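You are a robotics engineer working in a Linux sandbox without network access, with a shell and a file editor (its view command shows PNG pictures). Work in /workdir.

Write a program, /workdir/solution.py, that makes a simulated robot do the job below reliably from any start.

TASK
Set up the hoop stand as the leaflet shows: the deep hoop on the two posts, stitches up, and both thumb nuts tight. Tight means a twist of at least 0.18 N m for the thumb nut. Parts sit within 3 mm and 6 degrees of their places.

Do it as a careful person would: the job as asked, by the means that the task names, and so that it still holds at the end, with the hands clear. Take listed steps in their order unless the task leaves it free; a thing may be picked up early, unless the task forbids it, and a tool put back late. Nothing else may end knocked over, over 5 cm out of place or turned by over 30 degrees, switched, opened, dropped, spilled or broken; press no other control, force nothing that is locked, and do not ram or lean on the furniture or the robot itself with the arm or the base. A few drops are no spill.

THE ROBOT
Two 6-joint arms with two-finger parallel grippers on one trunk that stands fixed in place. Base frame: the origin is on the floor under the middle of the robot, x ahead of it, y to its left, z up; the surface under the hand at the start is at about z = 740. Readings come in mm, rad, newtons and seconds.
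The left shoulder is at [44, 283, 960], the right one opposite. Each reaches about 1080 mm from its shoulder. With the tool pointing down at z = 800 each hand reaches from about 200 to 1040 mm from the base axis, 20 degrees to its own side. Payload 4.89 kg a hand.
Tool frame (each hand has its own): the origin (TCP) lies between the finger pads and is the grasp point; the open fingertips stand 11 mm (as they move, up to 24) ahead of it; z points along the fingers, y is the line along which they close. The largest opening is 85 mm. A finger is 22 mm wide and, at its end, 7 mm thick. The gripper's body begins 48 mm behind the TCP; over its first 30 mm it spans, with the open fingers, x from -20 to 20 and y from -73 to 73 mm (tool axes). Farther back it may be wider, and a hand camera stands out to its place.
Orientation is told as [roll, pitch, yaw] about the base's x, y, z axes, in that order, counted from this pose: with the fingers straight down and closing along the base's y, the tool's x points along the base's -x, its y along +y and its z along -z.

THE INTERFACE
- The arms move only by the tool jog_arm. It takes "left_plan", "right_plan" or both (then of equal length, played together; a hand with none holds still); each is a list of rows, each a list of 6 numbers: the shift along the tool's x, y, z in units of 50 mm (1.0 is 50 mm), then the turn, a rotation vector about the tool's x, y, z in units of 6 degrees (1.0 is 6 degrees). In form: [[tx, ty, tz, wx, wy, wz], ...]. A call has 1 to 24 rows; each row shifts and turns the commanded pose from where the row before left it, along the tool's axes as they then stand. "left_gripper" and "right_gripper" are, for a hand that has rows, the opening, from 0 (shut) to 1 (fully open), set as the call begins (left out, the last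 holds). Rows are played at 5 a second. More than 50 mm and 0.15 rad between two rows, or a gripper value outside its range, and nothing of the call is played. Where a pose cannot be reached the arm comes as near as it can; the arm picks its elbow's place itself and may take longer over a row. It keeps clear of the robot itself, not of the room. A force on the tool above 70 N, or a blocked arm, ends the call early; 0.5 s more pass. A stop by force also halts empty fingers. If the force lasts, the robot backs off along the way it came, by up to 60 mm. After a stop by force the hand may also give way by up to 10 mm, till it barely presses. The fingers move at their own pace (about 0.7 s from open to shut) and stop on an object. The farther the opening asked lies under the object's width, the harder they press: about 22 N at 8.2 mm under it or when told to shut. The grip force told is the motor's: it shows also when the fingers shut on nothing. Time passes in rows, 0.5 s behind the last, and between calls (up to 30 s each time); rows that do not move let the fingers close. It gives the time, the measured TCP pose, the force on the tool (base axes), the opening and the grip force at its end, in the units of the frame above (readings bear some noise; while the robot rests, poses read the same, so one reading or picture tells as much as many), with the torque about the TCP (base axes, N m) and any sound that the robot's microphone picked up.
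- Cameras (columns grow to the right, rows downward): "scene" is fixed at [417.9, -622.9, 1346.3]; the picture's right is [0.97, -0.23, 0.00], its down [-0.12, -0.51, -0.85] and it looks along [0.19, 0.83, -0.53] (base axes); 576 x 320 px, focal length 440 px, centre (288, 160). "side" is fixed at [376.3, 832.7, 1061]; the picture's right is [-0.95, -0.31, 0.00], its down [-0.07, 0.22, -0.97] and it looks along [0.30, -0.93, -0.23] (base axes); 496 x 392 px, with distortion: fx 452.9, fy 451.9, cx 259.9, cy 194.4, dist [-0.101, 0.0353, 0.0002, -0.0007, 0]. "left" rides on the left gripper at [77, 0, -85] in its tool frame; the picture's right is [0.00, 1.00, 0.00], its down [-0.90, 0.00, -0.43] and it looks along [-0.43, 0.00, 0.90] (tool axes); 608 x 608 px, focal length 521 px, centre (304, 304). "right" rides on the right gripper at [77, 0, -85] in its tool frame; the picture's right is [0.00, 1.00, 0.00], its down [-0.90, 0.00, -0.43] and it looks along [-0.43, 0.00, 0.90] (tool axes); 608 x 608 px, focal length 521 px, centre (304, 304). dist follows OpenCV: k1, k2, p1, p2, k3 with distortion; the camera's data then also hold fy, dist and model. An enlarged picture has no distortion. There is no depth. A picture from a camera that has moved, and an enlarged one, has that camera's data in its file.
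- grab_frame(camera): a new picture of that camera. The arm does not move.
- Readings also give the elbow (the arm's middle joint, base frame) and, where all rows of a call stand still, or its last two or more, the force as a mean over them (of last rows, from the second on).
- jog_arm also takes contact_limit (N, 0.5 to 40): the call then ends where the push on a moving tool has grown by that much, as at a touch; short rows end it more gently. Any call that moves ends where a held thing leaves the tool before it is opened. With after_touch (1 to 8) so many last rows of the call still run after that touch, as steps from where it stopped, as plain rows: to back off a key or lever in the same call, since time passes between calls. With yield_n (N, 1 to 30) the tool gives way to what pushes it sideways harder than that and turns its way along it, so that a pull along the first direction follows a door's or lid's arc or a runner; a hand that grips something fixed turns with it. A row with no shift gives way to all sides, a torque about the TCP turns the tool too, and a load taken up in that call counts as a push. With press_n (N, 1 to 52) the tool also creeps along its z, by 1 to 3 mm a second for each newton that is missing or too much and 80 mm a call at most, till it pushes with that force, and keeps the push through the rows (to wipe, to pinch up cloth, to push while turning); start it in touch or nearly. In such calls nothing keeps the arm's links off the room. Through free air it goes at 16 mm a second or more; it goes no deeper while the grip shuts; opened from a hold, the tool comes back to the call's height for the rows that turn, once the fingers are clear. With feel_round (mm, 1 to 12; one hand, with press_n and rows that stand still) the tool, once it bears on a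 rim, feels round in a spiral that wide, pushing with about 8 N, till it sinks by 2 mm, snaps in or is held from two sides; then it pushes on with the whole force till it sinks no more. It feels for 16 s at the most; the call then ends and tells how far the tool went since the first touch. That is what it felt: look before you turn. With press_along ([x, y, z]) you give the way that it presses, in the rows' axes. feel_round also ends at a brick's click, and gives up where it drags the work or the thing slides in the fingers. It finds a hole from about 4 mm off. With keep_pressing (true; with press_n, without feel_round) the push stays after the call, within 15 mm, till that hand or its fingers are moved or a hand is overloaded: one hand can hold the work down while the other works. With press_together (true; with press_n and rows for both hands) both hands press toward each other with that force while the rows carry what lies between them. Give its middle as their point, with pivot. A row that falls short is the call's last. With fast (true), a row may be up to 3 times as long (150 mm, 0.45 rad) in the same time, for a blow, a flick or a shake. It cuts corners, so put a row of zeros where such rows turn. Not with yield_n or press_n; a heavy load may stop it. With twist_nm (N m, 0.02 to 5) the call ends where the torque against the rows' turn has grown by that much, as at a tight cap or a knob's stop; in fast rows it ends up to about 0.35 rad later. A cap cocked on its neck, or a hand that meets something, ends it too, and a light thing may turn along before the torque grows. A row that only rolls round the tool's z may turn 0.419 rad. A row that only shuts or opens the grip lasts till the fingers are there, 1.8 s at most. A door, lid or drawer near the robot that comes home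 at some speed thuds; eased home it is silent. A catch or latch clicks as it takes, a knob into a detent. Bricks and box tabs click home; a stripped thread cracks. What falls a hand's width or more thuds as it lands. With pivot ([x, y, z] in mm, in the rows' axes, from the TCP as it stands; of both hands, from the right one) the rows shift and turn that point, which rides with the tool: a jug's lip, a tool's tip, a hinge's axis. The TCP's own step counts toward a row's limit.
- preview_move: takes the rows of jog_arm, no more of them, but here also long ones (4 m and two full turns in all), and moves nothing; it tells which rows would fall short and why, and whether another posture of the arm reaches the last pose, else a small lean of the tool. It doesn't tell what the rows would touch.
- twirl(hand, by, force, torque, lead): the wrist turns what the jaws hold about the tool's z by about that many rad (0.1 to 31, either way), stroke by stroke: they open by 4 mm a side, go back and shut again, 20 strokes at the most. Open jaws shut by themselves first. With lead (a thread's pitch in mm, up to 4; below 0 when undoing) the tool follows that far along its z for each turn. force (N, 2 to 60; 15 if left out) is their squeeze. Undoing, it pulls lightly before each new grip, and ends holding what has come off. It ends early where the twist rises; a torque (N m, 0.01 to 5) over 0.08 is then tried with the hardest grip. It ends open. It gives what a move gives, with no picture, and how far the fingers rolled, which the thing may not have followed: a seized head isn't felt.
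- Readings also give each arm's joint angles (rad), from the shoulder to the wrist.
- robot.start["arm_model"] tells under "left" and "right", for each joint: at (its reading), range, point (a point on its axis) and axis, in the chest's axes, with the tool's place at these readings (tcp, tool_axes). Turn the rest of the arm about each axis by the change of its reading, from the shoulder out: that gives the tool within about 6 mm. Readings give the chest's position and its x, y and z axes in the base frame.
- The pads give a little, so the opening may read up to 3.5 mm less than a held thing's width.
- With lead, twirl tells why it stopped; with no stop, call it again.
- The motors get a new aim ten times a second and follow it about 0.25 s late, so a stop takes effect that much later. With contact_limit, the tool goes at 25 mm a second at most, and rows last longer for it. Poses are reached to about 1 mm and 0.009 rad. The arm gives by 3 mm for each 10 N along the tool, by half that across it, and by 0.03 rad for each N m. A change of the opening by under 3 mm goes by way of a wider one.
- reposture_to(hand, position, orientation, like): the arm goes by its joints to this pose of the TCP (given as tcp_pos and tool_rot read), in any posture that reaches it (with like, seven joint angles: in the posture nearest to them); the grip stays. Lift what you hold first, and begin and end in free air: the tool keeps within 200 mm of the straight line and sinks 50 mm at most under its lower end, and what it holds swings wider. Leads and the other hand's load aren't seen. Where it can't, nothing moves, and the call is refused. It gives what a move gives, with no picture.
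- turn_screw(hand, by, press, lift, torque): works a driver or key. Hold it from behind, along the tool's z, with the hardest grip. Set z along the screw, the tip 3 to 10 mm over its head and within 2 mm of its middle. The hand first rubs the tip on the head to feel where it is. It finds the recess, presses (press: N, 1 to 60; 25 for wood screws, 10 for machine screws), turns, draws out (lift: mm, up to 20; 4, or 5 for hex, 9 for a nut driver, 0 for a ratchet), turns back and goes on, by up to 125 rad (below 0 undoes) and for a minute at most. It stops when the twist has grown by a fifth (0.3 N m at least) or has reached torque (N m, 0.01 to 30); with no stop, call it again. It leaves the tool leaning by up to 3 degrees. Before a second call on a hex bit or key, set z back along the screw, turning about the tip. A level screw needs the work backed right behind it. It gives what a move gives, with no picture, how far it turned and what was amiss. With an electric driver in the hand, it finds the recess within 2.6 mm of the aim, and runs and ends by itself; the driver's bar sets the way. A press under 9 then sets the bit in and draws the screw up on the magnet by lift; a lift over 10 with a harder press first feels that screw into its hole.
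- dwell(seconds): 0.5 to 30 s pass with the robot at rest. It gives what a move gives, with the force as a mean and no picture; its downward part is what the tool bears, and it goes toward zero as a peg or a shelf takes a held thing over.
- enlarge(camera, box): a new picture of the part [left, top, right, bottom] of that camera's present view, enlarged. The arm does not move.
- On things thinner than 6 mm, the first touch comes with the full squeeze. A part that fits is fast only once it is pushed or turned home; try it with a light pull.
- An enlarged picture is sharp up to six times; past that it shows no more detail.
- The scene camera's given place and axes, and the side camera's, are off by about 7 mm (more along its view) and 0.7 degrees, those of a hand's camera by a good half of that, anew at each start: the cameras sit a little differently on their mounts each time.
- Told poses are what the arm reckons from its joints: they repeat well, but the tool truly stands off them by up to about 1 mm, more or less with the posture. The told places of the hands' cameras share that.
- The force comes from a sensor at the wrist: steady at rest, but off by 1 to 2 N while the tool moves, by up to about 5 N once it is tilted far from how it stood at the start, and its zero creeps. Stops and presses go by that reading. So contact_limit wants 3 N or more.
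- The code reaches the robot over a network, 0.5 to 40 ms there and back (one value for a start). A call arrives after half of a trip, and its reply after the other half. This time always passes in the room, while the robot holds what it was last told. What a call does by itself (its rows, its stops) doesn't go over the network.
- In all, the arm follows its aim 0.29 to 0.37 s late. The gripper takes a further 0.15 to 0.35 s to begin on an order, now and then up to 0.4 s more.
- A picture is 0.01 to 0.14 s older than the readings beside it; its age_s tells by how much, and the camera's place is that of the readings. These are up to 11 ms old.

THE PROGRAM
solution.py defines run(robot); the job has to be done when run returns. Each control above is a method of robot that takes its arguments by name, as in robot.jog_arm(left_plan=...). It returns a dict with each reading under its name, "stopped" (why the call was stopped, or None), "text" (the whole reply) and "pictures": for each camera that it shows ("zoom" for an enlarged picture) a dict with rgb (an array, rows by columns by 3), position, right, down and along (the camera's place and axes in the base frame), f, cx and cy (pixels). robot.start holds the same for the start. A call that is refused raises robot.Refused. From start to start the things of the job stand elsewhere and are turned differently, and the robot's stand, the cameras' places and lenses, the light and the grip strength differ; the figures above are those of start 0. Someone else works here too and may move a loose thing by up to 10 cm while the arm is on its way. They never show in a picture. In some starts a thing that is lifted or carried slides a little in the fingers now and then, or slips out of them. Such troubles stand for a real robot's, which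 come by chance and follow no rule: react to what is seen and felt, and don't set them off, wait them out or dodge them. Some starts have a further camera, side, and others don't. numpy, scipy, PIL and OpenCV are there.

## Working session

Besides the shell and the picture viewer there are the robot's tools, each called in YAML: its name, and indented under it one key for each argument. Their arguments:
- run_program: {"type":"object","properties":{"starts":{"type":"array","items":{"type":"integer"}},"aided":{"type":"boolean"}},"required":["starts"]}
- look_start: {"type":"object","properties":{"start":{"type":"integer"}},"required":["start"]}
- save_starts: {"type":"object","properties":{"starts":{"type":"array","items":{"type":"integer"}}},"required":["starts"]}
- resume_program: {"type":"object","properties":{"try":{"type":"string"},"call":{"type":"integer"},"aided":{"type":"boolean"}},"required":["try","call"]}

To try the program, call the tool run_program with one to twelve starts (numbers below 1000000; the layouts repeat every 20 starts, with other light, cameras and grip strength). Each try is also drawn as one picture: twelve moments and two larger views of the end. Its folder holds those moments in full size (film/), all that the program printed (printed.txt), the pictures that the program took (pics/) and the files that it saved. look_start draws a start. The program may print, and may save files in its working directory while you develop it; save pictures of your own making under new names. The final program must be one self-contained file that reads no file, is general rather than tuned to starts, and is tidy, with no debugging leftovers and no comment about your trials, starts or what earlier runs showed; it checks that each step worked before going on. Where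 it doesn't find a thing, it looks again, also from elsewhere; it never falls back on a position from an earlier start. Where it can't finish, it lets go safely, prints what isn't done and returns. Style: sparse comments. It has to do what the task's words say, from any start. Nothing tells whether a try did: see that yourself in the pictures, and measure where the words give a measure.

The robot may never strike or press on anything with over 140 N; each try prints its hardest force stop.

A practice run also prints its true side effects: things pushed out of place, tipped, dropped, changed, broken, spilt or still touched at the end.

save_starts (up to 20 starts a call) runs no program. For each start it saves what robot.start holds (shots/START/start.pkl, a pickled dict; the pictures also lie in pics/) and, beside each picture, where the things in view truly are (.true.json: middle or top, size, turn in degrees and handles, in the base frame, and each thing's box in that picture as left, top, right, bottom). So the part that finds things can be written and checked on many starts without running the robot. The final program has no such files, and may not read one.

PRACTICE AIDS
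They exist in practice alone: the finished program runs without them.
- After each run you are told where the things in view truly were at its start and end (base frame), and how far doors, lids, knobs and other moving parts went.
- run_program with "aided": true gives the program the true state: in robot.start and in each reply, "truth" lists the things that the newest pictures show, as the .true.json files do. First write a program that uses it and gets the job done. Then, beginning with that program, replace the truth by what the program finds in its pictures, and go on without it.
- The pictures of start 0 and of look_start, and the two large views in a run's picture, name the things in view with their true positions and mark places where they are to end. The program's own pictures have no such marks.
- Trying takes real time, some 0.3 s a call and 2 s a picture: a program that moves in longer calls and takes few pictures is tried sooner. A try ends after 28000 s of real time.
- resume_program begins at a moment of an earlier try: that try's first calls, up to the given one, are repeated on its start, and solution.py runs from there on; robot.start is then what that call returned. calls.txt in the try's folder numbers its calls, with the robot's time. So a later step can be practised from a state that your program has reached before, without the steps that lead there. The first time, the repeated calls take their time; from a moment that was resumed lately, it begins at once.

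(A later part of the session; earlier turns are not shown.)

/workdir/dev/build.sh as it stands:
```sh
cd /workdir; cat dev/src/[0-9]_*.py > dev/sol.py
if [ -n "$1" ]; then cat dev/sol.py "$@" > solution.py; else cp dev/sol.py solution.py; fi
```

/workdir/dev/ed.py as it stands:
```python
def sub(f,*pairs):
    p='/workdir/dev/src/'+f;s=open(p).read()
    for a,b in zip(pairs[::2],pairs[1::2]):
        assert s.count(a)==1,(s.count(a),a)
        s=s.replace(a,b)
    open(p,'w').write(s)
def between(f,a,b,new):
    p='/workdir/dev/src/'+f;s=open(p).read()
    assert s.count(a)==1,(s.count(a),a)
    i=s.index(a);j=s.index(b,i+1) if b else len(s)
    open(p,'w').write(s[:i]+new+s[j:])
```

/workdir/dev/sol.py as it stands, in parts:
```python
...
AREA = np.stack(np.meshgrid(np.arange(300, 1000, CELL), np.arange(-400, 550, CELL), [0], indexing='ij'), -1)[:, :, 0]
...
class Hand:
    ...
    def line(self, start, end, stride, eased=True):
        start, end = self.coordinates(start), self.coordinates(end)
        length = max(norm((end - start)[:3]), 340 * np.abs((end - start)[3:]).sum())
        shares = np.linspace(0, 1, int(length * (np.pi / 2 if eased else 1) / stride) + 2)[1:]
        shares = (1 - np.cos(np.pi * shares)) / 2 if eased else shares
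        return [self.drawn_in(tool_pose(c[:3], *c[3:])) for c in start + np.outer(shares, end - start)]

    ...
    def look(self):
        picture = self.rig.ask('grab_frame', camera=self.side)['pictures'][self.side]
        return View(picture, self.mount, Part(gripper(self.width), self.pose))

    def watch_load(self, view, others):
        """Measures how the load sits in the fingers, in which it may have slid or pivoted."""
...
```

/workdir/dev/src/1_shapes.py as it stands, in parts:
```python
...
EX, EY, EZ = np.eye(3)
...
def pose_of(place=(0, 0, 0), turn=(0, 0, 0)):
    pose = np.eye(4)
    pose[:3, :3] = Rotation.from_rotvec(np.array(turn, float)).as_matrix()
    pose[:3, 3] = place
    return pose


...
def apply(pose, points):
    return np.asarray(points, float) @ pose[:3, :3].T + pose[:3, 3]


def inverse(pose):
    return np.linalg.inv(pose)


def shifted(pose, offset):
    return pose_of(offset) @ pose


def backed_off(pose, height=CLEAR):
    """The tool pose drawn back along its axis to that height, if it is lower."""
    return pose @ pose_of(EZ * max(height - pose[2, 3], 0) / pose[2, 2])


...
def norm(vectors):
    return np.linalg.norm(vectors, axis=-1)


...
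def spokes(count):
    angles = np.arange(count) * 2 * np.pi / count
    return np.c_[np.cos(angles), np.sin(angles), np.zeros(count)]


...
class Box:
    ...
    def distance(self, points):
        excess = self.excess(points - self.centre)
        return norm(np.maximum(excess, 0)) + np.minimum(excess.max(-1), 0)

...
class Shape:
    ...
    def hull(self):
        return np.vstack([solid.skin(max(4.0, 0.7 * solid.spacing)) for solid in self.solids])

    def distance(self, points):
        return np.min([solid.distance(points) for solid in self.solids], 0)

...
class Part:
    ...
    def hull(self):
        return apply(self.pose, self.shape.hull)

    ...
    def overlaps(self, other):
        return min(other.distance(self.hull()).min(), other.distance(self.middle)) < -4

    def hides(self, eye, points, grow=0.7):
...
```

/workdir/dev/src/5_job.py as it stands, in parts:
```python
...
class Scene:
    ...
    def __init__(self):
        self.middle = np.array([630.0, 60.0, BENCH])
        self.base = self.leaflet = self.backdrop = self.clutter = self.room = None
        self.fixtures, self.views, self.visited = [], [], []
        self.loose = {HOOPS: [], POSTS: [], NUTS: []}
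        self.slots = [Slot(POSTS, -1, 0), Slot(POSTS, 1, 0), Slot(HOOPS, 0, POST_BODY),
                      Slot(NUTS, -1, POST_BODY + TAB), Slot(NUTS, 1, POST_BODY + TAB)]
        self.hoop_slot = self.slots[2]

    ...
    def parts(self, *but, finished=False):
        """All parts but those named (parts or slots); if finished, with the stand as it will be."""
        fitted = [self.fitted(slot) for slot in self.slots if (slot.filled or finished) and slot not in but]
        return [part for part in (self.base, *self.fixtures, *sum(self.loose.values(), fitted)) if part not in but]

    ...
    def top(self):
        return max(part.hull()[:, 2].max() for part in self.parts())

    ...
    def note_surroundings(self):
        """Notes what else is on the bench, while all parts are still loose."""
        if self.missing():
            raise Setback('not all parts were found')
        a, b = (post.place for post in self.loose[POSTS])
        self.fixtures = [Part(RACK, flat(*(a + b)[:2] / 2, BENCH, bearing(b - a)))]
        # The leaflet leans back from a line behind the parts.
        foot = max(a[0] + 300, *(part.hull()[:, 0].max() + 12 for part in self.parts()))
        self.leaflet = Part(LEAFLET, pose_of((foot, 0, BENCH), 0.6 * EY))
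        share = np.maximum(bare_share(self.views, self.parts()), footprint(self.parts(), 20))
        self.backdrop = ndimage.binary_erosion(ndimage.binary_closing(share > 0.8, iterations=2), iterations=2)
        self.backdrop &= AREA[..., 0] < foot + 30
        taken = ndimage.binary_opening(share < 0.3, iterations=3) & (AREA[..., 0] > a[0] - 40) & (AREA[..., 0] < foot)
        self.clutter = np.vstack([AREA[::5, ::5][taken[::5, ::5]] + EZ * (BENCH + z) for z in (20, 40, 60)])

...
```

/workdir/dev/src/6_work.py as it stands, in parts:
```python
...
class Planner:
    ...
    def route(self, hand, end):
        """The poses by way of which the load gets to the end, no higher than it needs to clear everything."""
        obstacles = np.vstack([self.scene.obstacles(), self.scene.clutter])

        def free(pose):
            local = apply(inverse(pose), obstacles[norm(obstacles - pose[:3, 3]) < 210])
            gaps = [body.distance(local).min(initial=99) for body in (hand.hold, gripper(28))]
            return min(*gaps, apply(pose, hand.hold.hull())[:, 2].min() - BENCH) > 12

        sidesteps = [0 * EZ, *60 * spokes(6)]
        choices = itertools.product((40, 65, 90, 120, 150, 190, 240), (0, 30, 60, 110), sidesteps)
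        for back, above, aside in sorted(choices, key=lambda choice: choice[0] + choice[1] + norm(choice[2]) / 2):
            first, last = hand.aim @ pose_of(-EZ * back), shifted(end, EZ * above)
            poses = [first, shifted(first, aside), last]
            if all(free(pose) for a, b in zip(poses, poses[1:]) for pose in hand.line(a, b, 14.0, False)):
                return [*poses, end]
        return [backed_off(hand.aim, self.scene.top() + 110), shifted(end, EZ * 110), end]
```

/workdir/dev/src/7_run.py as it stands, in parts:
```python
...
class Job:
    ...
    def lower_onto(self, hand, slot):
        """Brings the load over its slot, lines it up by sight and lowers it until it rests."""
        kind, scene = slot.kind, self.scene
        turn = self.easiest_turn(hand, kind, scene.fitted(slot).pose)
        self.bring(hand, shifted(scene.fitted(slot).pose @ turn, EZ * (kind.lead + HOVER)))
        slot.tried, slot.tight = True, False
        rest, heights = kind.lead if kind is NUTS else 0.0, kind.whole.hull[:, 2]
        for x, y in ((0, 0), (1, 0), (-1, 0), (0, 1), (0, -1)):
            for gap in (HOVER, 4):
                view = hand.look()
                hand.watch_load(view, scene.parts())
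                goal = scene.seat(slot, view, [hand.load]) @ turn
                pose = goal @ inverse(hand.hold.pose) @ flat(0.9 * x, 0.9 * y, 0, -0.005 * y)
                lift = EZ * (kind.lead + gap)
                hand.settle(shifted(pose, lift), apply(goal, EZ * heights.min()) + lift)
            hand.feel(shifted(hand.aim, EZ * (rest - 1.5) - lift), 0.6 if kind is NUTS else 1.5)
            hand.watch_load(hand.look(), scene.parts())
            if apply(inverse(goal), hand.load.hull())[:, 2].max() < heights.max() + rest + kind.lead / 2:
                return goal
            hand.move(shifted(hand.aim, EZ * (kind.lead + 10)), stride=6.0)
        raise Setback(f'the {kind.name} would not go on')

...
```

```bash
cd /workdir/dev; cat > e1.py <<'EOF'
from ed import *
sub('src/1_shapes.py',
"        return min(other.distance(self.hull()).min(), other.distance(self.middle)) < -4\n",
"        return other.distance(np.vstack([self.hull(), self.middle])).min() < -4 or norm(self.middle - other.middle) < 10\n")
sub('src/6_work.py',
'''        """The poses by way of which the load gets to the end, no higher than it needs to clear everything."""
        obstacles = np.vstack([self.scene.obstacles(), self.scene.clutter])
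''','''        """The poses by way of which the load gets to the end: clear of everything, and away from the bench's edge."""
        obstacles = np.vstack([self.scene.obstacles(), self.scene.clutter])
''')
between('src/6_work.py', "        sidesteps = [0 * EZ", "        return [backed_off(hand.aim, self.scene.top()",
'''        ways = []
        for back, aside, climb, above in itertools.product((40, 65, 90, 130), (0 * EZ, *60 * spokes(6)),
                                                           (0, 30, 60, 100, 150), (0, 30, 60, 110)):
            first = hand.aim @ pose_of(-EZ * back)
            poses = [first, shifted(first, aside + EZ * climb), shifted(end, EZ * above)]
            outward = sum(max(self.scene.front + 80 - apply(pose, hand.hold.middle)[0], 0) for pose in poses)
            ways.append((1.1 * back + climb + above + norm(aside) / 2 + 2 * outward, poses))
        for _, poses in sorted(ways, key=lambda way: way[0]):
            if all(free(pose) for a, b in zip(poses, poses[1:]) for pose in hand.line(a, b, 14.0, False)):
                return [*poses, end]
''')
sub('src/5_job.py',
"        self.base = self.leaflet = self.backdrop = self.clutter = self.room = None\n",
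"        self.base = self.leaflet = self.front = self.backdrop = self.clutter = self.room = None\n",
"        # The leaflet leans back from a line behind the parts.\n",
"        # The bench's edge runs a little before the rack, and the leaflet leans back from a line behind the parts.\n        self.front = a[0] - 40\n",
"& (AREA[..., 0] > a[0] - 40) & (AREA[..., 0] < foot)", "& (AREA[..., 0] > self.front) & (AREA[..., 0] < foot)")
sub('src/7_run.py',
'''            hand.watch_load(hand.look(), scene.parts())
            if apply(inverse(goal)''','''            with contextlib.suppress(Setback):  # Little is to be seen of a post that has gone in.
                hand.watch_load(hand.look(), scene.parts())
            if apply(inverse(goal)''')
EOF
python3 e1.py; cat ed.py; sed -n '/def route/,$p' src/6_work.py; grep -v '  view' ../runs/020_start20/log.txt | grep -B8 'did not stay' | cut -c1-200
```

```text
def sub(f,*pairs):
    p='/workdir/dev/src/'+f;s=open(p).read()
    for a,b in zip(pairs[::2],pairs[1::2]):
        assert s.count(a)==1,(s.count(a),a)
        s=s.replace(a,b)
    open(p,'w').write(s)
def between(f,a,b,new):
    p='/workdir/dev/src/'+f;s=open(p).read()
    assert s.count(a)==1,(s.count(a),a)
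    i=s.index(a);j=s.index(b,i+1) if b else len(s)
    open(p,'w').write(s[:i]+new+s[j:])
    def route(self, hand, end):
        """The poses by way of which the load gets to the end, no higher than it needs to clear everything."""
        obstacles = np.vstack([self.scene.obstacles(), self.scene.clutter])

        def free(pose):
            local = apply(inverse(pose), obstacles[norm(obstacles - pose[:3, 3]) < 210])
            gaps = [body.distance(local).min(initial=99) for body in (hand.hold, gripper(28))]
            return min(*gaps, apply(pose, hand.hold.hull())[:, 2].min() - BENCH) > 12

        sidesteps = [0 * EZ, *60 * spokes(6)]
        choices = itertools.product((40, 65, 90, 120, 150, 190, 240), (0, 30, 60, 110), sidesteps)
        for back, above, aside in sorted(choices, key=lambda choice: choice[0] + choice[1] + norm(choice[2]) / 2):
            first, last = hand.aim @ pose_of(-EZ * back), shifted(end, EZ * above)
            poses = [first, shifted(first, aside), last]
            if all(free(pose) for a, b in zip(poses, poses[1:]) for pose in hand.line(a, b, 14.0, False)):
                return [*poses, end]
        return [backed_off(hand.aim, self.scene.top() + 110), shifted(end, EZ * 110), end]
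  #359 jog_arm l 2 {} t 872.5 [739.6, -71.9, 906.7] [0.002, -0.002, -1.225] F [0.3, 0.3, -0.2] T [-0.04, 0.03, 0.01] w 27.2 25.9  
  #360 jog_arm l 10 {'contact_limit': 4.0} t 875.5 [739.9, -72.4, 903.5] [-0.002, 0.005, -1.227] F [-0.2, 0.0, 1.2] T [-0.01, -0.15, 0.01] w 27.2 26.2 STOP stopped in row 10 (left hand): the force on 
< watch_load  v111 t[739.5, -73.0, 875.7] r[-0.002, -0.001, -1.227] [0.87 0.71 0.83  nan] hold t[-0.6, -0.5, 27.8] r[3.141, 0.006, -3.142] 
< lower_onto [739.6, -73.1, 868.8] z[-0.0, -0.0, 1.0]  
  #362 jog_arm l 18 {} t 880.1 [740.4, -73.7, 903.4] [-0.004, 0.007, 3.113] F [-1.1, 1.6, 3.2] T [-0.02, -0.02, 0.0] w 27.2 26.2  
  #363 jog_arm l 3 {'left_gripper': 0.48} t 881.8 [739.8, -74.5, 901.9] [-0.004, 0.007, 3.112] F [-0.4, 0.5, 0.1] T [-0.06, -0.06, 0.0] w 41.6 0.2  {'left_mean force': [-0.39, 0.49, 0.85], 'right_mean
  #364 jog_arm l 3 {} t 883.1 [739.7, -74.5, 933.9] [-0.004, 0.007, 3.112] F [-0.4, 0.4, 0.0] T [-0.06, -0.06, -0.01] w 41.6 0.1  
< holds False v112 t[739.7, -72.5, 875.9] r[-0.0, -0.0, 1.655] [0.91 0.57 0.77  nan] 
!! fill the thumb nut did not stay in its place Traceback (most recent call last):
  File "/workdir/dev/e1.py", line 2, in <module>
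    sub('src/1_shapes.py',
    ~~~^^^^^^^^^^^^^^^^^^^
    "        return min(other.distance(self.hull()).min(), other.distance(self.middle)) < -4\n",
    ^^^^^^^^^^^^^^^^^^^^^^^^^^^^^^^^^^^^^^^^^^^^^^^^^^^^^^^^^^^^^^^^^^^^^^^^^^^^^^^^^^^^^^^^^^^^
    "        return other.distance(np.vstack([self.hull(), self.middle])).min() < -4 or norm(self.middle - other.middle) < 10\n")
    ^^^^^^^^^^^^^^^^^^^^^^^^^^^^^^^^^^^^^^^^^^^^^^^^^^^^^^^^^^^^^^^^^^^^^^^^^^^^^^^^^^^^^^^^^^^^^^^^^^^^^^^^^^^^^^^^^^^^^^^^^^^^^
  File "/workdir/dev/ed.py", line 2, in sub
    p='/workdir/dev/src/'+f;s=open(p).read()
                              ~~~~^^^
FileNotFoundError: [Errno 2] No such file or directory: '/workdir/dev/src/src/1_shapes.py'
```

```bash
cd /workdir/dev; sed -i "s#'src/#'#" e1.py; python3 e1.py && cd .. && sh dev/build.sh dev/dbg.py dev/dbg2.py && python3 -c "import solution" && echo ok
```

```text
ok
```

run_program:
  starts: [0,7,8,10,11,21,23,24]
  aided: true

```text
start 0: the program ran to its end; ended at 1049 s after 351 calls; force stops 0; side effects: none; picture: runs/021_start0/film.png
truly, at the start (base frame, mm): hoop stand base middle [733.0, 15.0, 755.0], turned -86.0 degrees; square post middle [575.0, 118.0, 803.0], turned -90.0 degrees; square post middle [575.0, 62.0, 803.0], turned -90.0 degrees; deep embroidery hoop middle [663.0, 236.0, 748.0], turned -10.0 degrees; thumb nut middle [629.0, 21.0, 747.0], turned 81.0 degrees; thumb nut middle [639.0, -48.0, 747.0], turned 84.0 degrees; bearing ring middle [565.0, -310.0, 745.0], turned -90.0 degrees; notched arm middle [690.0, -227.0, 750.0], turned 180.0 degrees; notched arm middle [690.0, -169.0, 750.0], turned -180.0 degrees; bearing ring middle [565.0, -380.0, 745.0], turned -90.0 degrees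; swift knob middle [565.0, -453.0, 752.0], turned -90.0 degrees; swift foot middle [735.0, -395.0, 789.0], turned -90.0 degrees; red tape gun middle [714.0, 452.0, 769.0], turned 10.0 degrees
truly, at the end (base frame, mm): hoop stand base middle [733.0, 15.0, 755.0], turned -86.0 degrees; square post middle [740.0, -73.0, 814.0], turned -88.0 degrees; square post middle [726.0, 103.0, 814.0], turned 92.0 degrees; deep embroidery hoop middle [737.0, 15.0, 863.0], turned -86.0 degrees; thumb nut middle [740.0, -73.0, 876.0], turned -72.0 degrees; thumb nut middle [726.0, 103.0, 876.0], turned 51.0 degrees; swift peg middle [585.0, -575.0, 786.0], turned -90.0 degrees; swift knob middle [565.0, -453.0, 752.0], turned -90.0 degrees; swift peg middle [635.0, -575.0, 786.0], turned -90.0 degrees; bearing ring middle [565.0, -380.0, 745.0], turned -90.0 degrees; bearing ring middle [565.0, -310.0, 745.0], turned -90.0 degrees; swift peg middle [685.0, -575.0, 786.0], turned -90.0 degrees; swift peg middle [735.0, -575.0, 786.0], turned -90.0 degrees; red tape gun middle [714.0, 452.0, 769.0], turned 10.0 degrees; swift foot middle [735.0, -395.0, 789.0], turned -90.0 degrees
truly, parts that move: brown carton back bottom flap turns from 90 (shut) to 0 (open) degrees: 0 at the start, 0 to 0 on the way, 0 at the end; brown carton back wall turns from 90 (shut) to 0 (open) degrees: 178 at the start, 178 to 178 on the way, 178 at the end
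The hoop stand is set up.

start 7: the program ran to its end; ended at 923 s after 313 calls; force stops 0; side effects: none; picture: runs/021_start7/film.png
truly, at the start (base frame, mm): hoop stand base middle [692.0, -129.0, 755.0], turned -31.0 degrees; square post middle [525.0, 18.0, 803.0], turned -90.0 degrees; square post middle [525.0, -38.0, 803.0], turned -90.0 degrees; deep embroidery hoop middle [642.0, 147.0, 748.0], turned -19.0 degrees; thumb nut middle [588.0, 13.0, 747.0], turned -16.0 degrees; thumb nut middle [526.0, -101.0, 747.0], turned -92.0 degrees; notched arm middle [640.0, -327.0, 750.0], turned -180.0 degrees; notched arm middle [640.0, -269.0, 750.0], turned -180.0 degrees; red tape gun middle [664.0, 352.0, 769.0], turned 10.0 degrees; swift foot middle [685.0, -495.0, 789.0], turned -90.0 degrees; skein swift leaflet middle [934.0, -475.0, 873.0], turned -90.0 degrees; hoop stand leaflet middle [934.0, 20.0, 873.0], turned -90.0 degrees; bearing ring middle [515.0, -410.0, 745.0], turned -90.0 degrees; bearing ring middle [515.0, -480.0, 745.0], turned -90.0 degrees; swift knob middle [515.0, -553.0, 752.0], turned -90.0 degrees; swift peg middle [685.0, -675.0, 786.0], turned -90.0 degrees
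truly, at the end (base frame, mm): hoop stand base middle [692.0, -129.0, 755.0], turned -31.0 degrees; square post middle [616.0, -84.0, 813.0], turned -123.0 degrees; square post middle [767.0, -174.0, 813.0], turned 147.0 degrees; deep embroidery hoop middle [694.0, -125.0, 863.0], turned -30.0 degrees; thumb nut middle [616.0, -84.0, 876.0], turned 59.0 degrees; thumb nut middle [767.0, -174.0, 876.0], turned 152.0 degrees; bearing ring middle [515.0, -480.0, 745.0], turned -90.0 degrees; swift knob middle [515.0, -553.0, 752.0], turned -90.0 degrees; bearing ring middle [515.0, -410.0, 745.0], turned -90.0 degrees; brown carton back bottom flap middle [536.0, 560.0, 751.0], turned to 0.0 degrees (shut 90.0, open 0.0); brown carton right bottom flap middle [540.0, 530.0, 744.0], turned to -0.0 degrees (shut 90.0, open 0.0); swift peg middle [535.0, -675.0, 786.0], turned -90.0 degrees; swift peg middle [585.0, -675.0, 786.0], turned -90.0 degrees; brown carton right wall middle [620.0, 530.0, 744.0], turned to 2.0 degrees (shut 90.0, open 0.0); brown carton back wall middle [620.0, 560.0, 751.0], turned to 178.0 degrees (shut 90.0, open 0.0); swift peg middle [635.0, -675.0, 786.0], turned -90.0 degrees
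truly, parts that move: brown carton back bottom flap turns from 90 (shut) to 0 (open) degrees: 0 at the start, 0 to 0 on the way, 0 at the end; brown carton right bottom flap turns from 90 (shut) to 0 (open) degrees: -0 at the start, -0 to -0 on the way, -0 at the end; brown carton right wall turns from 90 (shut) to 0 (open) degrees: 2 at the start, 2 to 2 on the way, 2 at the end; brown carton back wall turns from 90 (shut) to 0 (open) degrees: 178 at the start, 178 to 178 on the way, 178 at the end; brown carton front bottom flap turns from 90 (shut) to 0 (open) degrees: 0 at the start, 0 to 0 on the way, 0 at the end; brown carton left bottom flap turns from 90 (shut) to 0 (open) degrees: 0 at the start, 0 to 0 on the way, 0 at the end; brown carton back top flap turns from 90 (shut) to 0 (open) degrees: 0 at the start, 0 to 0 on the way, 0 at the end; brown carton left wall turns from 90 (shut) to 0 (open) degrees: 2 at the start, 2 to 2 on the way, 2 at the end
The hoop stand is set up.

start 8: the program ran to its end; ended at 1078 s after 375 calls; force stops 0; side effects: none; picture: runs/021_start8/film.png
truly, at the start (base frame, mm): hoop stand base middle [640.0, -57.0, 755.0], turned -98.0 degrees; square post middle [525.0, 18.0, 803.0], turned -90.0 degrees; square post middle [525.0, -38.0, 803.0], turned -90.0 degrees; deep embroidery hoop middle [626.0, 163.0, 748.0], turned 5.0 degrees; thumb nut middle [499.0, -172.0, 747.0], turned -156.0 degrees; thumb nut middle [464.0, -3.0, 747.0], turned -179.0 degrees; notched arm middle [640.0, -327.0, 750.0], turned -180.0 degrees; bearing ring middle [515.0, -410.0, 745.0], turned -90.0 degrees; notched arm middle [640.0, -269.0, 750.0], turned -180.0 degrees; bearing ring middle [515.0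, -480.0, 745.0], turned -90.0 degrees; swift foot middle [685.0, -495.0, 789.0], turned -90.0 degrees; swift knob middle [515.0, -553.0, 752.0], turned -90.0 degrees; red tape gun middle [664.0, 352.0, 769.0], turned 10.0 degrees; swift peg middle [585.0, -675.0, 786.0], turned -90.0 degrees; swift peg middle [535.0, -675.0, 786.0], turned -90.0 degrees; swift peg middle [635.0, -675.0, 786.0], turned -90.0 degrees
truly, at the end (base frame, mm): hoop stand base middle [640.0, -57.0, 755.0], turned -98.0 degrees; square post middle [652.0, 31.0, 813.0], turned -100.0 degrees; square post middle [628.0, -144.0, 813.0], turned 80.0 degrees; deep embroidery hoop middle [645.0, -58.0, 863.0], turned -97.0 degrees; thumb nut middle [628.0, -144.0, 876.0], turned -126.0 degrees; thumb nut middle [652.0, 31.0, 876.0], turned -53.0 degrees; bearing ring middle [515.0, -480.0, 745.0], turned -90.0 degrees; swift knob middle [515.0, -553.0, 752.0], turned -90.0 degrees; bearing ring middle [515.0, -410.0, 745.0], turned -90.0 degrees; brown carton back bottom flap middle [536.0, 560.0, 751.0], turned to 0.0 degrees (shut 90.0, open 0.0); brown carton right bottom flap middle [540.0, 530.0, 744.0], turned to -0.0 degrees (shut 90.0, open 0.0); swift peg middle [535.0, -675.0, 786.0], turned -90.0 degrees; swift peg middle [585.0, -675.0, 786.0], turned -90.0 degrees; brown carton right wall middle [620.0, 530.0, 744.0], turned to 2.0 degrees (shut 90.0, open 0.0); brown carton back wall middle [620.0, 560.0, 751.0], turned to 178.0 degrees (shut 90.0, open 0.0); swift foot middle [685.0, -495.0, 789.0], turned -90.0 degrees
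truly, parts that move: brown carton back bottom flap turns from 90 (shut) to 0 (open) degrees: 0 at the start, 0 to 0 on the way, 0 at the end; brown carton right bottom flap turns from 90 (shut) to 0 (open) degrees: -0 at the start, -0 to -0 on the way, -0 at the end; brown carton right wall turns from 90 (shut) to 0 (open) degrees: 2 at the start, 2 to 2 on the way, 2 at the end; brown carton back wall turns from 90 (shut) to 0 (open) degrees: 178 at the start, 178 to 178 on the way, 178 at the end; brown carton front bottom flap turns from 90 (shut) to 0 (open) degrees: 0 at the start, 0 to 0 on the way, 0 at the end; brown carton left bottom flap turns from 90 (shut) to 0 (open) degrees: 0 at the start, 0 to 0 on the way, 0 at the end; brown carton back top flap turns from 90 (shut) to 0 (open) degrees: 0 at the start, 0 to 0 on the way, 0 at the end; brown carton left wall turns from 90 (shut) to 0 (open) degrees: 2 at the start, 2 to 2 on the way, 2 at the end
Setback: the left hand was stopped in row 2 (left hand): the held thing left the tool; the commanded pose is now the measured one.
The hoop stand is set up.

start 10: the program ran to its end; ended at 955 s after 312 calls; force stops 0; side effects: none; picture: runs/021_start10/film.png
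truly, at the start (base frame, mm): hoop stand base middle [707.0, -86.0, 755.0], turned 84.0 degrees; square post middle [525.0, 18.0, 803.0], turned -90.0 degrees; square post middle [525.0, -38.0, 803.0], turned -90.0 degrees; deep embroidery hoop middle [656.0, 151.0, 748.0], turned 6.0 degrees; thumb nut middle [533.0, -111.0, 747.0], turned 11.0 degrees; thumb nut middle [504.0, 95.0, 747.0], turned 68.0 degrees; red tape gun middle [664.0, 352.0, 769.0], turned 10.0 degrees; bearing ring middle [515.0, -410.0, 745.0], turned -90.0 degrees; notched arm middle [640.0, -327.0, 750.0], turned -180.0 degrees; notched arm middle [640.0, -269.0, 750.0], turned -180.0 degrees; bearing ring middle [515.0, -480.0, 745.0], turned -90.0 degrees; swift foot middle [685.0, -495.0, 789.0], turned -90.0 degrees; swift knob middle [515.0, -553.0, 752.0], turned -90.0 degrees; hoop stand leaflet middle [913.0, 27.0, 873.0], turned -89.0 degrees; swift peg middle [535.0, -675.0, 786.0], turned -90.0 degrees; swift peg middle [585.0, -675.0, 786.0], turned -90.0 degrees
truly, at the end (base frame, mm): hoop stand base middle [707.0, -86.0, 755.0], turned 84.0 degrees; square post middle [716.0, 1.0, 814.0], turned -98.0 degrees; square post middle [698.0, -174.0, 814.0], turned 82.0 degrees; deep embroidery hoop middle [712.0, -87.0, 863.0], turned -96.0 degrees; thumb nut middle [716.0, 1.0, 876.0], turned 59.0 degrees; thumb nut middle [698.0, -174.0, 876.0], turned -27.0 degrees; bearing ring middle [515.0, -480.0, 745.0], turned -90.0 degrees; swift knob middle [515.0, -553.0, 752.0], turned -90.0 degrees; bearing ring middle [515.0, -410.0, 745.0], turned -90.0 degrees; brown carton back bottom flap middle [536.0, 560.0, 751.0], turned to 0.0 degrees (shut 90.0, open 0.0);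 swift peg middle [535.0, -675.0, 786.0], turned -90.0 degrees; swift peg middle [585.0, -675.0, 786.0], turned -90.0 degrees; brown carton back wall middle [620.0, 560.0, 751.0], turned to 178.0 degrees (shut 90.0, open 0.0); swift peg middle [635.0, -675.0, 786.0], turned -90.0 degrees; swift foot middle [685.0, -495.0, 789.0], turned -90.0 degrees; notched arm middle [640.0, -327.0, 750.0], turned -180.0 degrees
truly, parts that move: brown carton back bottom flap turns from 90 (shut) to 0 (open) degrees: 0 at the start, 0 to 0 on the way, 0 at the end; brown carton back wall turns from 90 (shut) to 0 (open) degrees: 178 at the start, 178 to 178 on the way, 178 at the end; brown carton left bottom flap turns from 90 (shut) to 0 (open) degrees: 0 at the start, 0 to 0 on the way, 0 at the end; brown carton back top flap turns from 90 (shut) to 0 (open) degrees: 0 at the start, 0 to 0 on the way, 0 at the end; brown carton left wall turns from 90 (shut) to 0 (open) degrees: 2 at the start, 2 to 2 on the way, 2 at the end
The hoop stand is set up.

start 11: the program ran to its end; ended at 918 s after 306 calls; force stops 0; side effects: none; picture: runs/021_start11/film.png
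truly, at the start (base frame, mm): hoop stand base middle [664.0, 16.0, 755.0], turned 131.0 degrees; square post middle [475.0, 118.0, 803.0], turned -90.0 degrees; square post middle [475.0, 62.0, 803.0], turned -90.0 degrees; deep embroidery hoop middle [634.0, 257.0, 748.0], turned 9.0 degrees; thumb nut middle [517.0, 131.0, 747.0], turned 18.0 degrees; thumb nut middle [448.0, -120.0, 747.0], turned 62.0 degrees; notched arm middle [590.0, -169.0, 750.0], turned -180.0 degrees; notched arm middle [590.0, -227.0, 750.0], turned 180.0 degrees; red tape gun middle [614.0, 452.0, 769.0], turned 10.0 degrees; bearing ring middle [465.0, -310.0, 745.0], turned -90.0 degrees; bearing ring middle [465.0, -380.0, 745.0], turned -90.0 degrees; swift foot middle [635.0, -395.0, 789.0], turned -90.0 degrees; brown carton right wall middle [570.0, 630.0, 744.0], turned to 2.0 degrees (shut 90.0, open 0.0); brown carton right top flap middle [650.0, 630.0, 744.0], turned to -0.0 degrees (shut 90.0, open 0.0); brown carton right bottom flap middle [490.0, 630.0, 744.0], turned to -0.0 degrees (shut 90.0, open 0.0)
truly, at the end (base frame, mm): hoop stand base middle [664.0, 16.0, 755.0], turned 131.0 degrees; square post middle [606.0, 83.0, 814.0], turned 38.0 degrees; square post middle [721.0, -51.0, 814.0], turned -52.0 degrees; deep embroidery hoop middle [667.0, 18.0, 863.0], turned -49.0 degrees; thumb nut middle [721.0, -51.0, 876.0], turned -60.0 degrees; thumb nut middle [606.0, 83.0, 876.0], turned 151.0 degrees; swift peg middle [485.0, -575.0, 786.0], turned -90.0 degrees; swift peg middle [535.0, -575.0, 786.0], turned -90.0 degrees; swift knob middle [465.0, -453.0, 752.0], turned -90.0 degrees; swift peg middle [585.0, -575.0, 786.0], turned -90.0 degrees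; bearing ring middle [465.0, -380.0, 745.0], turned -90.0 degrees; swift peg middle [635.0, -575.0, 786.0], turned -90.0 degrees; red tape gun middle [614.0, 452.0, 769.0], turned 10.0 degrees; bearing ring middle [465.0, -310.0, 745.0], turned -90.0 degrees; swift foot middle [635.0, -395.0, 789.0], turned -90.0 degrees; notched arm middle [590.0, -227.0, 750.0], turned 180.0 degrees
truly, parts that move: brown carton right wall turns from 90 (shut) to 0 (open) degrees: 2 at the start, 2 to 2 on the way, 2 at the end; brown carton right top flap turns from 90 (shut) to 0 (open) degrees: -0 at the start, -0 to -0 on the way, -0 at the end; brown carton right bottom flap turns from 90 (shut) to 0 (open) degrees: -0 at the start, -0 to -0 on the way, -0 at the end
The hoop stand is set up.

start 21: the program ran to its end; ended at 3214 s after 1302 calls; force stops 0; side effects: none; picture: runs/021_start21/film.png
truly, at the start (base frame, mm): hoop stand base middle [551.0, -8.0, 755.0], turned 68.0 degrees; square post middle [425.0, 118.0, 803.0], turned -90.0 degrees; square post middle [425.0, 62.0, 803.0], turned -90.0 degrees; deep embroidery hoop middle [572.0, 263.0, 748.0], turned 4.0 degrees; thumb nut middle [367.0, 87.0, 747.0], turned 108.0 degrees; thumb nut middle [422.0, 190.0, 747.0], turned 24.0 degrees; notched arm middle [540.0, -227.0, 750.0], turned 180.0 degrees; notched arm middle [540.0, -169.0, 750.0], turned -180.0 degrees; skein swift leaflet middle [834.0, -375.0, 873.0], turned -90.0 degrees; red tape gun middle [564.0, 452.0, 769.0], turned 10.0 degrees; swift foot middle [585.0, -395.0, 789.0], turned -90.0 degrees; hoop stand leaflet middle [813.0, 118.0, 873.0], turned -93.0 degrees; bearing ring middle [415.0, -310.0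, 745.0], turned -90.0 degrees; bearing ring middle [415.0, -380.0, 745.0], turned -90.0 degrees; swift knob middle [415.0, -453.0, 752.0], turned -90.0 degrees; swift peg middle [585.0, -575.0, 786.0], turned -90.0 degrees
truly, at the end (base frame, mm): hoop stand base middle [551.0, -8.0, 755.0], turned 68.0 degrees; square post middle [518.0, -89.0, 813.0], turned -114.0 degrees; square post middle [584.0, 74.0, 813.0], turned 68.0 degrees; deep embroidery hoop middle [556.0, -10.0, 863.0], turned -112.0 degrees; thumb nut middle [421.0, -80.0, 747.0], turned 172.0 degrees; thumb nut middle [518.0, -89.0, 876.0], turned -67.0 degrees; swift peg middle [435.0, -575.0, 786.0], turned -90.0 degrees; swift peg middle [485.0, -575.0, 786.0], turned -90.0 degrees; swift peg middle [535.0, -575.0, 786.0], turned -90.0 degrees; swift knob middle [415.0, -453.0, 752.0], turned -90.0 degrees; swift peg middle [585.0, -575.0, 786.0], turned -90.0 degrees; bearing ring middle [415.0, -380.0, 745.0], turned -90.0 degrees; red tape gun middle [564.0, 452.0, 769.0], turned 10.0 degrees; swift foot middle [585.0, -395.0, 789.0], turned -90.0 degrees; bearing ring middle [415.0, -310.0, 745.0], turned -90.0 degrees; brown carton back top flap middle [604.0, 660.0, 751.0], turned to 0.0 degrees (shut 90.0, open 0.0)
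truly, parts that move: brown carton back top flap turns from 90 (shut) to 0 (open) degrees: 0 at the start, 0 to 0 on the way, 0 at the end; brown carton right wall turns from 90 (shut) to 0 (open) degrees: 2 at the start, 2 to 2 on the way, 2 at the end; brown carton right top flap turns from 90 (shut) to 0 (open) degrees: -0 at the start, -0 to -0 on the way, -0 at the end; brown carton back wall turns from 90 (shut) to 0 (open) degrees: 178 at the start, 178 to 178 on the way, 178 at the end; brown carton back bottom flap turns from 90 (shut) to 0 (open) degrees: 0 at the start, 0 to 0 on the way, 0 at the end; brown carton right bottom flap turns from 90 (shut) to 0 (open) degrees: -0 at the start, -0 to -0 on the way, -0 at the end
Setback: the right hand was stopped in row 5 (right hand): the held thing left the tool; the commanded pose is now the measured one.
Setback: the right hand was stopped in row 3 (right hand): the held thing left the tool; the commanded pose is now the measured one.
Setback: a thumb nut was not found.
Setback: a thumb nut was not found.
Setback: a thumb nut was not found.
Setback: a thumb nut was not found.
Setback: a thumb nut was not found.
Setback: a thumb nut was not found.
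Setback: the thumb nut had to be slid clear.
Setback: the right hand was stopped in row 2 (right hand): the held thing left the tool; the commanded pose is now the measured one.
Setback: the thumb nut would not go on.
Setback: the fingers missed the hoop.
Setback: the fingers missed the hoop.
Setback: the fingers missed the hoop.
Setback: the fingers missed the hoop.
Setback: the fingers missed the hoop.
Setback: the fingers missed the hoop.
Not done: a hoop is not in its place.
Not done: a thumb nut is not tight.
Not done: a thumb nut is not in its place.

start 23: the program ran to its end; ended at 980 s after 325 calls; force stops 0; side effects: none; picture: runs/021_start23/film.png
truly, at the start (base frame, mm): hoop stand base middle [622.0, -40.0, 755.0], turned 45.0 degrees; square post middle [475.0, 18.0, 803.0], turned -90.0 degrees; square post middle [475.0, -38.0, 803.0], turned -90.0 degrees; deep embroidery hoop middle [632.0, 168.0, 748.0], turned -3.0 degrees; thumb nut middle [461.0, -150.0, 747.0], turned 8.0 degrees; thumb nut middle [440.0, 133.0, 747.0], turned 75.0 degrees; notched arm middle [590.0, -327.0, 750.0], turned -180.0 degrees; notched arm middle [590.0, -269.0, 750.0], turned -180.0 degrees; swift foot middle [635.0, -495.0, 789.0], turned -90.0 degrees; skein swift leaflet middle [884.0, -475.0, 873.0], turned -90.0 degrees; bearing ring middle [465.0, -410.0, 745.0], turned -90.0 degrees; hoop stand leaflet middle [852.0, 32.0, 873.0], turned -90.0 degrees; bearing ring middle [465.0, -480.0, 745.0], turned -90.0 degrees; red tape gun middle [614.0, 352.0, 769.0], turned 10.0 degrees
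truly, at the end (base frame, mm): hoop stand base middle [622.0, -40.0, 755.0], turned 45.0 degrees; square post middle [560.0, -102.0, 814.0], turned -138.0 degrees; square post middle [685.0, 22.0, 814.0], turned -138.0 degrees; deep embroidery hoop middle [618.0, -37.0, 863.0], turned 45.0 degrees; thumb nut middle [560.0, -102.0, 876.0], turned 9.0 degrees; thumb nut middle [685.0, 21.0, 876.0], turned 9.0 degrees; bearing ring middle [465.0, -480.0, 745.0], turned -90.0 degrees; swift knob middle [465.0, -553.0, 752.0], turned -90.0 degrees; bearing ring middle [465.0, -410.0, 745.0], turned -90.0 degrees; brown carton back bottom flap middle [486.0, 560.0, 751.0], turned to 0.0 degrees (shut 90.0, open 0.0); brown carton right bottom flap middle [490.0, 530.0, 744.0], turned to -0.0 degrees (shut 90.0, open 0.0); swift peg middle [485.0, -675.0, 786.0], turned -90.0 degrees; brown carton back wall middle [570.0, 560.0, 751.0], turned to 178.0 degrees (shut 90.0, open 0.0); swift peg middle [535.0, -675.0, 786.0], turned -90.0 degrees; swift peg middle [585.0, -675.0, 786.0], turned -90.0 degrees; swift foot middle [635.0, -495.0, 789.0], turned -90.0 degrees
truly, parts that move: brown carton back bottom flap turns from 90 (shut) to 0 (open) degrees: 0 at the start, 0 to 0 on the way, 0 at the end; brown carton right bottom flap turns from 90 (shut) to 0 (open) degrees: -0 at the start, -0 to -0 on the way, -0 at the end; brown carton back wall turns from 90 (shut) to 0 (open) degrees: 178 at the start, 178 to 178 on the way, 178 at the end; brown carton back top flap turns from 90 (shut) to 0 (open) degrees: 0 at the start, 0 to 0 on the way, 0 at the end; brown carton front bottom flap turns from 90 (shut) to 0 (open) degrees: 0 at the start, 0 to 0 on the way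, 0 at the end; brown carton left bottom flap turns from 90 (shut) to 0 (open) degrees: 0 at the start, 0 to 0 on the way, 0 at the end; brown carton left wall turns from 90 (shut) to 0 (open) degrees: 2 at the start, 2 to 2 on the way, 2 at the end; brown carton left top flap turns from 90 (shut) to 0 (open) degrees: 0 at the start, 0 to 0 on the way, 0 at the end
Setback: the fingers missed the thumb nut.
The hoop stand is set up.

start 24: the program ran to its end; ended at 900 s after 293 calls; force stops 0; side effects: none; picture: runs/021_start24/film.png
truly, at the start (base frame, mm): hoop stand base middle [601.0, -12.0, 755.0], turned 49.0 degrees; square post middle [425.0, 118.0, 803.0], turned -90.0 degrees; square post middle [425.0, 62.0, 803.0], turned -90.0 degrees; deep embroidery hoop middle [582.0, 206.0, 748.0], turned 3.0 degrees; thumb nut middle [436.0, -120.0, 747.0], turned 18.0 degrees; thumb nut middle [393.0, -16.0, 747.0], turned -129.0 degrees; notched arm middle [540.0, -227.0, 750.0], turned 180.0 degrees; notched arm middle [540.0, -169.0, 750.0], turned -180.0 degrees; swift foot middle [585.0, -395.0, 789.0], turned -90.0 degrees; bearing ring middle [415.0, -310.0, 745.0], turned -90.0 degrees; hoop stand leaflet middle [834.0, 120.0, 873.0], turned -90.0 degrees; skein swift leaflet middle [834.0, -375.0, 873.0], turned -90.0 degrees; red tape gun middle [564.0, 452.0, 769.0], turned 10.0 degrees
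truly, at the end (base frame, mm): hoop stand base middle [601.0, -12.0, 755.0], turned 49.0 degrees; square post middle [543.0, -78.0, 813.0], turned -133.0 degrees; square post middle [659.0, 54.0, 813.0], turned 46.0 degrees; deep embroidery hoop middle [597.0, -9.0, 863.0], turned 49.0 degrees; thumb nut middle [543.0, -78.0, 876.0], turned -5.0 degrees; thumb nut middle [659.0, 54.0, 876.0], turned -136.0 degrees; swift peg middle [435.0, -575.0, 786.0], turned -90.0 degrees; swift peg middle [485.0, -575.0, 786.0], turned -90.0 degrees; swift peg middle [535.0, -575.0, 786.0], turned -90.0 degrees; swift knob middle [415.0, -453.0, 752.0], turned -90.0 degrees; swift peg middle [585.0, -575.0, 786.0], turned -90.0 degrees; bearing ring middle [415.0, -380.0, 745.0], turned -90.0 degrees; red tape gun middle [564.0, 452.0, 769.0], turned 10.0 degrees; brown carton right bottom flap middle [440.0, 630.0, 744.0], turned to -0.0 degrees (shut 90.0, open 0.0); swift foot middle [585.0, -395.0, 789.0], turned -90.0 degrees; brown carton back bottom flap middle [436.0, 660.0, 751.0], turned to 0.0 degrees (shut 90.0, open 0.0)
truly, parts that move: brown carton right bottom flap turns from 90 (shut) to 0 (open) degrees: -0 at the start, -0 to -0 on the way, -0 at the end; brown carton back bottom flap turns from 90 (shut) to 0 (open) degrees: 0 at the start, 0 to 0 on the way, 0 at the end; brown carton back wall turns from 90 (shut) to 0 (open) degrees: 178 at the start, 178 to 178 on the way, 178 at the end; brown carton back top flap turns from 90 (shut) to 0 (open) degrees: 0 at the start, 0 to 0 on the way, 0 at the end; brown carton front bottom flap turns from 90 (shut) to 0 (open) degrees: 0 at the start, 0 to 0 on the way, 0 at the end
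The hoop stand is set up.
```

```bash
cd /workdir; dev/lg 021_start21 150 | grep -v -e '^< measure' | head -75
```

```text
< read 00000 TRUE
> take  post p[424,117,760] [4 from 7.853]
> take  post p[424,61,759] [4 from 7.867]
> take  hoop h[571,256,739] [4 from 11]
> take  nut t[366,86,740] [4 from 7.442]
!! lower_onto the held thing left the tool
< read 11100 TRUE
> take  nut t[365,86,740] [4 from 7.447]
!! lower_onto the held thing left the tool
< read 11100 TRUE nut [423,30,753] y-179 t90
< strays 132@[423,32,762] 33@[612,-29,885] 24@[725,-15,774]
< identify  v64 t[417,28,753] r[-2.709,-1.571,0] [0.29 0.44 0.75] lost 1
< identify  v69 t[602,-31,872] r[-0.954,-0.987,-2.492] [0.38 0.43 0.43] lost 1
< strays 153@[424,32,765] 62@[610,414,778] 35@[731,-36,789]
< identify  v82 t[431,37,753] r[0.658,-1.571,0] [0.34 0.52 0.68] lost 1
< identify  v87 t[600,422,767] r[1.444,-1.571,0] [0.16 0.51 0.  ] lost 1
> take  nut t[421,189,739] [4 from 7.640]
> tighten  nut-1
> run_down  left [517,-89,899] 7.343 0.280
< run_down True  
!! fill a nut was not found 
< read 11110 TRUE nut [423,30,753] y-179 t90
< strays 150@[423,34,766] 26@[725,-17,776] 30@[611,-31,887]
< identify  v108 t[417,28,753] r[-2.68,-1.571,0] [0.33 0.37 0.74] lost 1
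< identify  v113 t[722,-24,773] r[-0.655,1.19,-0.338] [0.26 0.61 0.12] lost 1
< strays 150@[424,33,766] 40@[732,-41,791] 23@[727,226,788]
< identify  v126 t[433,36,755] r[0.342,-1.571,0] [0.28 0.42 0.75] lost 1
< identify  v131 t[719,-6.8,781] r[1.278,-0.5,1.479] [0.28 0.79 0.14] lost 1
!! fill a nut was not found 
< read 11110 TRUE nut [423,30,753] y-179 t90
< strays 157@[424,34,767] 28@[737,-58,803] 28@[729,-21,768]
< identify  v144 t[417,29,753] r[-1.457,0.846,-1.066] [0.37 0.37 0.77] lost 1
< identify  v149 t[751,-63,803] r[-0.355,-1.571,0] [0.21 0.51 0.23] lost 1
< strays 156@[424,34,767] 48@[733,-41,792]
< identify  v162 t[434,30,754] r[1.796,-1.31,-1.942] [0.35 0.42 0.71] lost 1
< identify  v167 t[729,-60,787] r[0.017,0.78,0.254] [0.19 0.54 0.25] lost 1
!! fill a nut was not found 
< read 11110 TRUE nut [423,30,753] y-179 t90
< strays 25@[770,203,865] 24@[425,135,772] 178@[423,35,770]
< identify  v180 t[785,201,863] r[1.997,0.107,-1.596] [0.28 0.64 0.7 ] lost 1
< identify  v185 t[424,146,758] r[1.652,-1.571,0] [0.19 0.39 0.22] lost 1
< strays 22@[586,464,904] 38@[731,236,792] 196@[424,36,772]
< identify  v198 t[585,455,898] r[1.407,-0.496,-2.688] [0.17 0.21 0.  ] lost 1
< identify  v203 t[741,235,785] r[1.648,-0.342,-1.305] [0.17 0.38 0.23] lost 1
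!! fill a nut was not found 
< read 11110 TRUE nut [423,30,753] y-179 t90
< strays 23@[549,22,784] 162@[424,34,769] 29@[607,-34,889]
< identify  v216 t[545,27,783] r[-0.082,0.536,-1.328] [0.03 0.45 0.  ] lost 1
< identify  v221 t[432,36,750] r[1.391,-0.296,-1.054] [0.32 0.38 0.73] lost 1
< strays 57@[624,-158,759] 31@[663,-220,770] 70@[610,414,780]
< identify  v234 t[671,-166,759] r[-1.904,0.802,1.591] [0.19 0.68 0.46] lost 1
< identify  v239 t[673,-226,753] r[0.062,-1.571,0] [0.23 0.36 0.14] lost 1
!! fill a nut was not found 
< read 11110 TRUE nut [423,30,753] y-179 t90
< strays 38@[609,-35,888] 23@[731,-15,760] 141@[424,31,764]
< identify  v252 t[601,-31,873] r[1.263,0.124,1.155] [0.39 0.39 0.52] lost 1
< identify  v257 t[725,-11,770] r[3.006,-1.571,0] [0.24 0.48 0.13] lost 1
< strays 35@[698,-119,883] 45@[471,-129,845] 140@[424,31,764]
< identify  v270 t[693,-106,886] r[-1.496,-0.519,3.124] [0.22 0.3  0.03] lost 1
< identify  v275 t[480,-122,840] r[1.843,-1.571,0] [0.24 0.45 0.04] lost 1
!! fill a nut was not found 
< read 11110 TRUE nut [423,30,753] y-179 t90
< strays 30@[778,200,861] 172@[423,34,770] 28@[727,-16,776]
< identify  v288 t[785,201,864] r[-2.896,1.13,0.19] [0.26 0.61 0.68] lost 1
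< identify  v293 t[413,36,752] r[1.498,1.332,0.902] [0.32 0.71] lost 1
< strays 124@[513,-157,762] 172@[423,34,770] 34@[779,200,862]
< identify  v306 t[588,-170,756] r[-1.632,-1.571,0] [0.29 0.43 0.49] lost 1
< identify  v311 t[422,36,753] r[1.588,-1.571,0] [0.83 0.84] lost 0
< detour ([4 from inf],None)  
< drag (left,[422,27,794],[-20,-56,0])  
!! shift the nut had to be slid clear 
< read 11110 TRUE nut [422,7,747] y-116 t180
< detour ([4 from 45],[404,-86,753] z[-0.5,0.87,0])
> take  nut t[421,6.4,754] r[3.142,0,0] [4 from 45]
< detour ([4 from 39],[399,-58,740] z[0,0,1])  
```

```bash
cd /workdir; dev/lg 021_start21 150 | grep -v -e '^< measure' | sed -n 76,110p; cd dev; export OMP_NUM_THREADS=1; cat fits.py | head -40; cat t11.py
```

```text
> take  nut t[404,-86,753] r[-2.094,1.571,0] [4 from 39]
!! shift the held thing left the tool
< read 11100 TRUE nut [381,-53,747] y97 t180
< strays 32@[559,39,809] 32@[778,200,863] 22@[426,48,771]
< identify  v337 t[570,48,832] r[1.712,0.168,-2.191] [0.26 0.2  0.  ] lost 1
< identify  v342 t[772,197,855] r[1.143,-0.043,1.986] [0.24 0.61 0.59] lost 1
< strays 95@[523,-90,891] 31@[559,38,808] 30@[778,200,863]
< identify  v355 t[530,-88,876] r[0.122,-1.571,0] [0.39 0.89] lost 1
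< identify  v360 t[557,58,817] r[-0.948,-0.878,-2.47] [0.18 0.57 0.  ] lost 1
< detour ([4 from 42],[404,-86,753] z[-0.5,0.87,0])
> take  nut t[380,-53,754] r[-3.142,0,0] [4 from 42]
< detour ([4 from 39],[419,-78,740] z[0,0,1])  
> take  nut t[404,-86,753] r[-2.094,1.571,0] [4 from 39]
> take  nut t[419,-78,740] [4 from 6.777]
!! lower_onto the nut would not go on 
< read 11010 TRUE
< strays 1081@[566,32,848]
< identify  v396 h[549,-8.9,854] [0.83 0.9  0.96 1.  ] lost 0
> take  hoop h[549,-8.9,854] [4 from 16]
!! take the fingers missed the hoop 
< read 11010 TRUE
< strays 1090@[566,35,850]
< identify  v411 h[550,-8.9,854] r[-0.001,-0.001,-1.953] [0.82 0.9  0.96 1.  ] lost 0
> take  hoop h[550,-8.9,854] [4 from 24]
!! take the fingers missed the hoop 
< read 11010 TRUE
< strays 1181@[568,30,851]
< identify  v426 h[550,-9,855] [0.8  0.86 0.95 1.  ] lost 0
> take  hoop h[550,-9,855] [4 from 30]
!! take the fingers missed the hoop 
< read 11010 TRUE
< strays 680@[564,31,856]
< identify  v441 h[550,-9,854] r[-0.001,-0.001,-1.957] [0.84 0.89 0.96 1.  ] lost 0
> take  hoop h[550,-9,854] [4 from 36]
!! take the fingers missed the hoop 
# usage: fits.py start[:run] view view ...   (suffix f = full picture)
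from viz import *
import sol
a=[int(x) for x in sys.argv[1].split(':')];L=load(*a);F=[]
try:
    with open(folder(*a)+'/fits.pkl','rb') as f:
        while True: F.append(pickle.load(f))
except (EOFError,FileNotFoundError): pass
ims=[];n=len(sys.argv)-2;cols=min(n,4) if n!=6 else 3;size=min(560,1400//cols)
for k in sys.argv[2:]:
    i=int(k.rstrip('fn'));v=mkview(L[i])
    ims.append(label(draw(v,[Part(getattr(sol,s),p) for j,s,p in F if j==i and k[-1]!='n'],size=size,crop=k[-1] not in 'fn'),k))
sheet(ims,cols)
# re-run every identify of a run offline
from viz import *
import sol,re,warnings;warnings.simplefilter('ignore')
EV=[];ev0=sol.evidence
def ev(p,v,o=()):
    r=ev0(p,v,o)
    if len(v)==5: EV.append((r.mean(),p,r))
    return r
sol.evidence=ev
for arg in sys.argv[1:]:
    st,run,*ks=map(int,arg.split(':'));k=-1;todo={}
    for l in open(folder(st,run)+'/log.txt'):
        if l.startswith('< read'): k+=1
        if l.startswith('< identify'): todo.setdefault(k,int(re.search(r'v(\d+)',l).group(1)))
    for k in ks or todo:
        sc,pl,L,last=restore(st,run,k);cl=sc.strays()
        if not cl: print(arg,k,'no cloud');continue
        V=[mkview(e) for e in L[last+1:last+6]]
        for kind in filter(sc.lost,sc.loose):
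            EV.clear();n=sc.lost(kind);t=time.time();sc.identify(kind,cl[0],V,np.random.default_rng(k));EV.sort(key=lambda e:-e[0]);_,p,r=EV[0]
            alt=[e for e in EV if e[1].pose[:3,2]@p.pose[:3,2]<0.5][:1]
            print(st,k,kind.name,'found' if sc.lost(kind)<n else 'NO',p.middle.round(),p.pose[:3,2],r,'alt',[e[2] for e in alt],'%.0fs'%(time.time()-t),[(x['centre'],x['tilt']) for x in things(L[last+3],NAMES[kind.name]) if norm(x['centre']-p.middle)<30])
```

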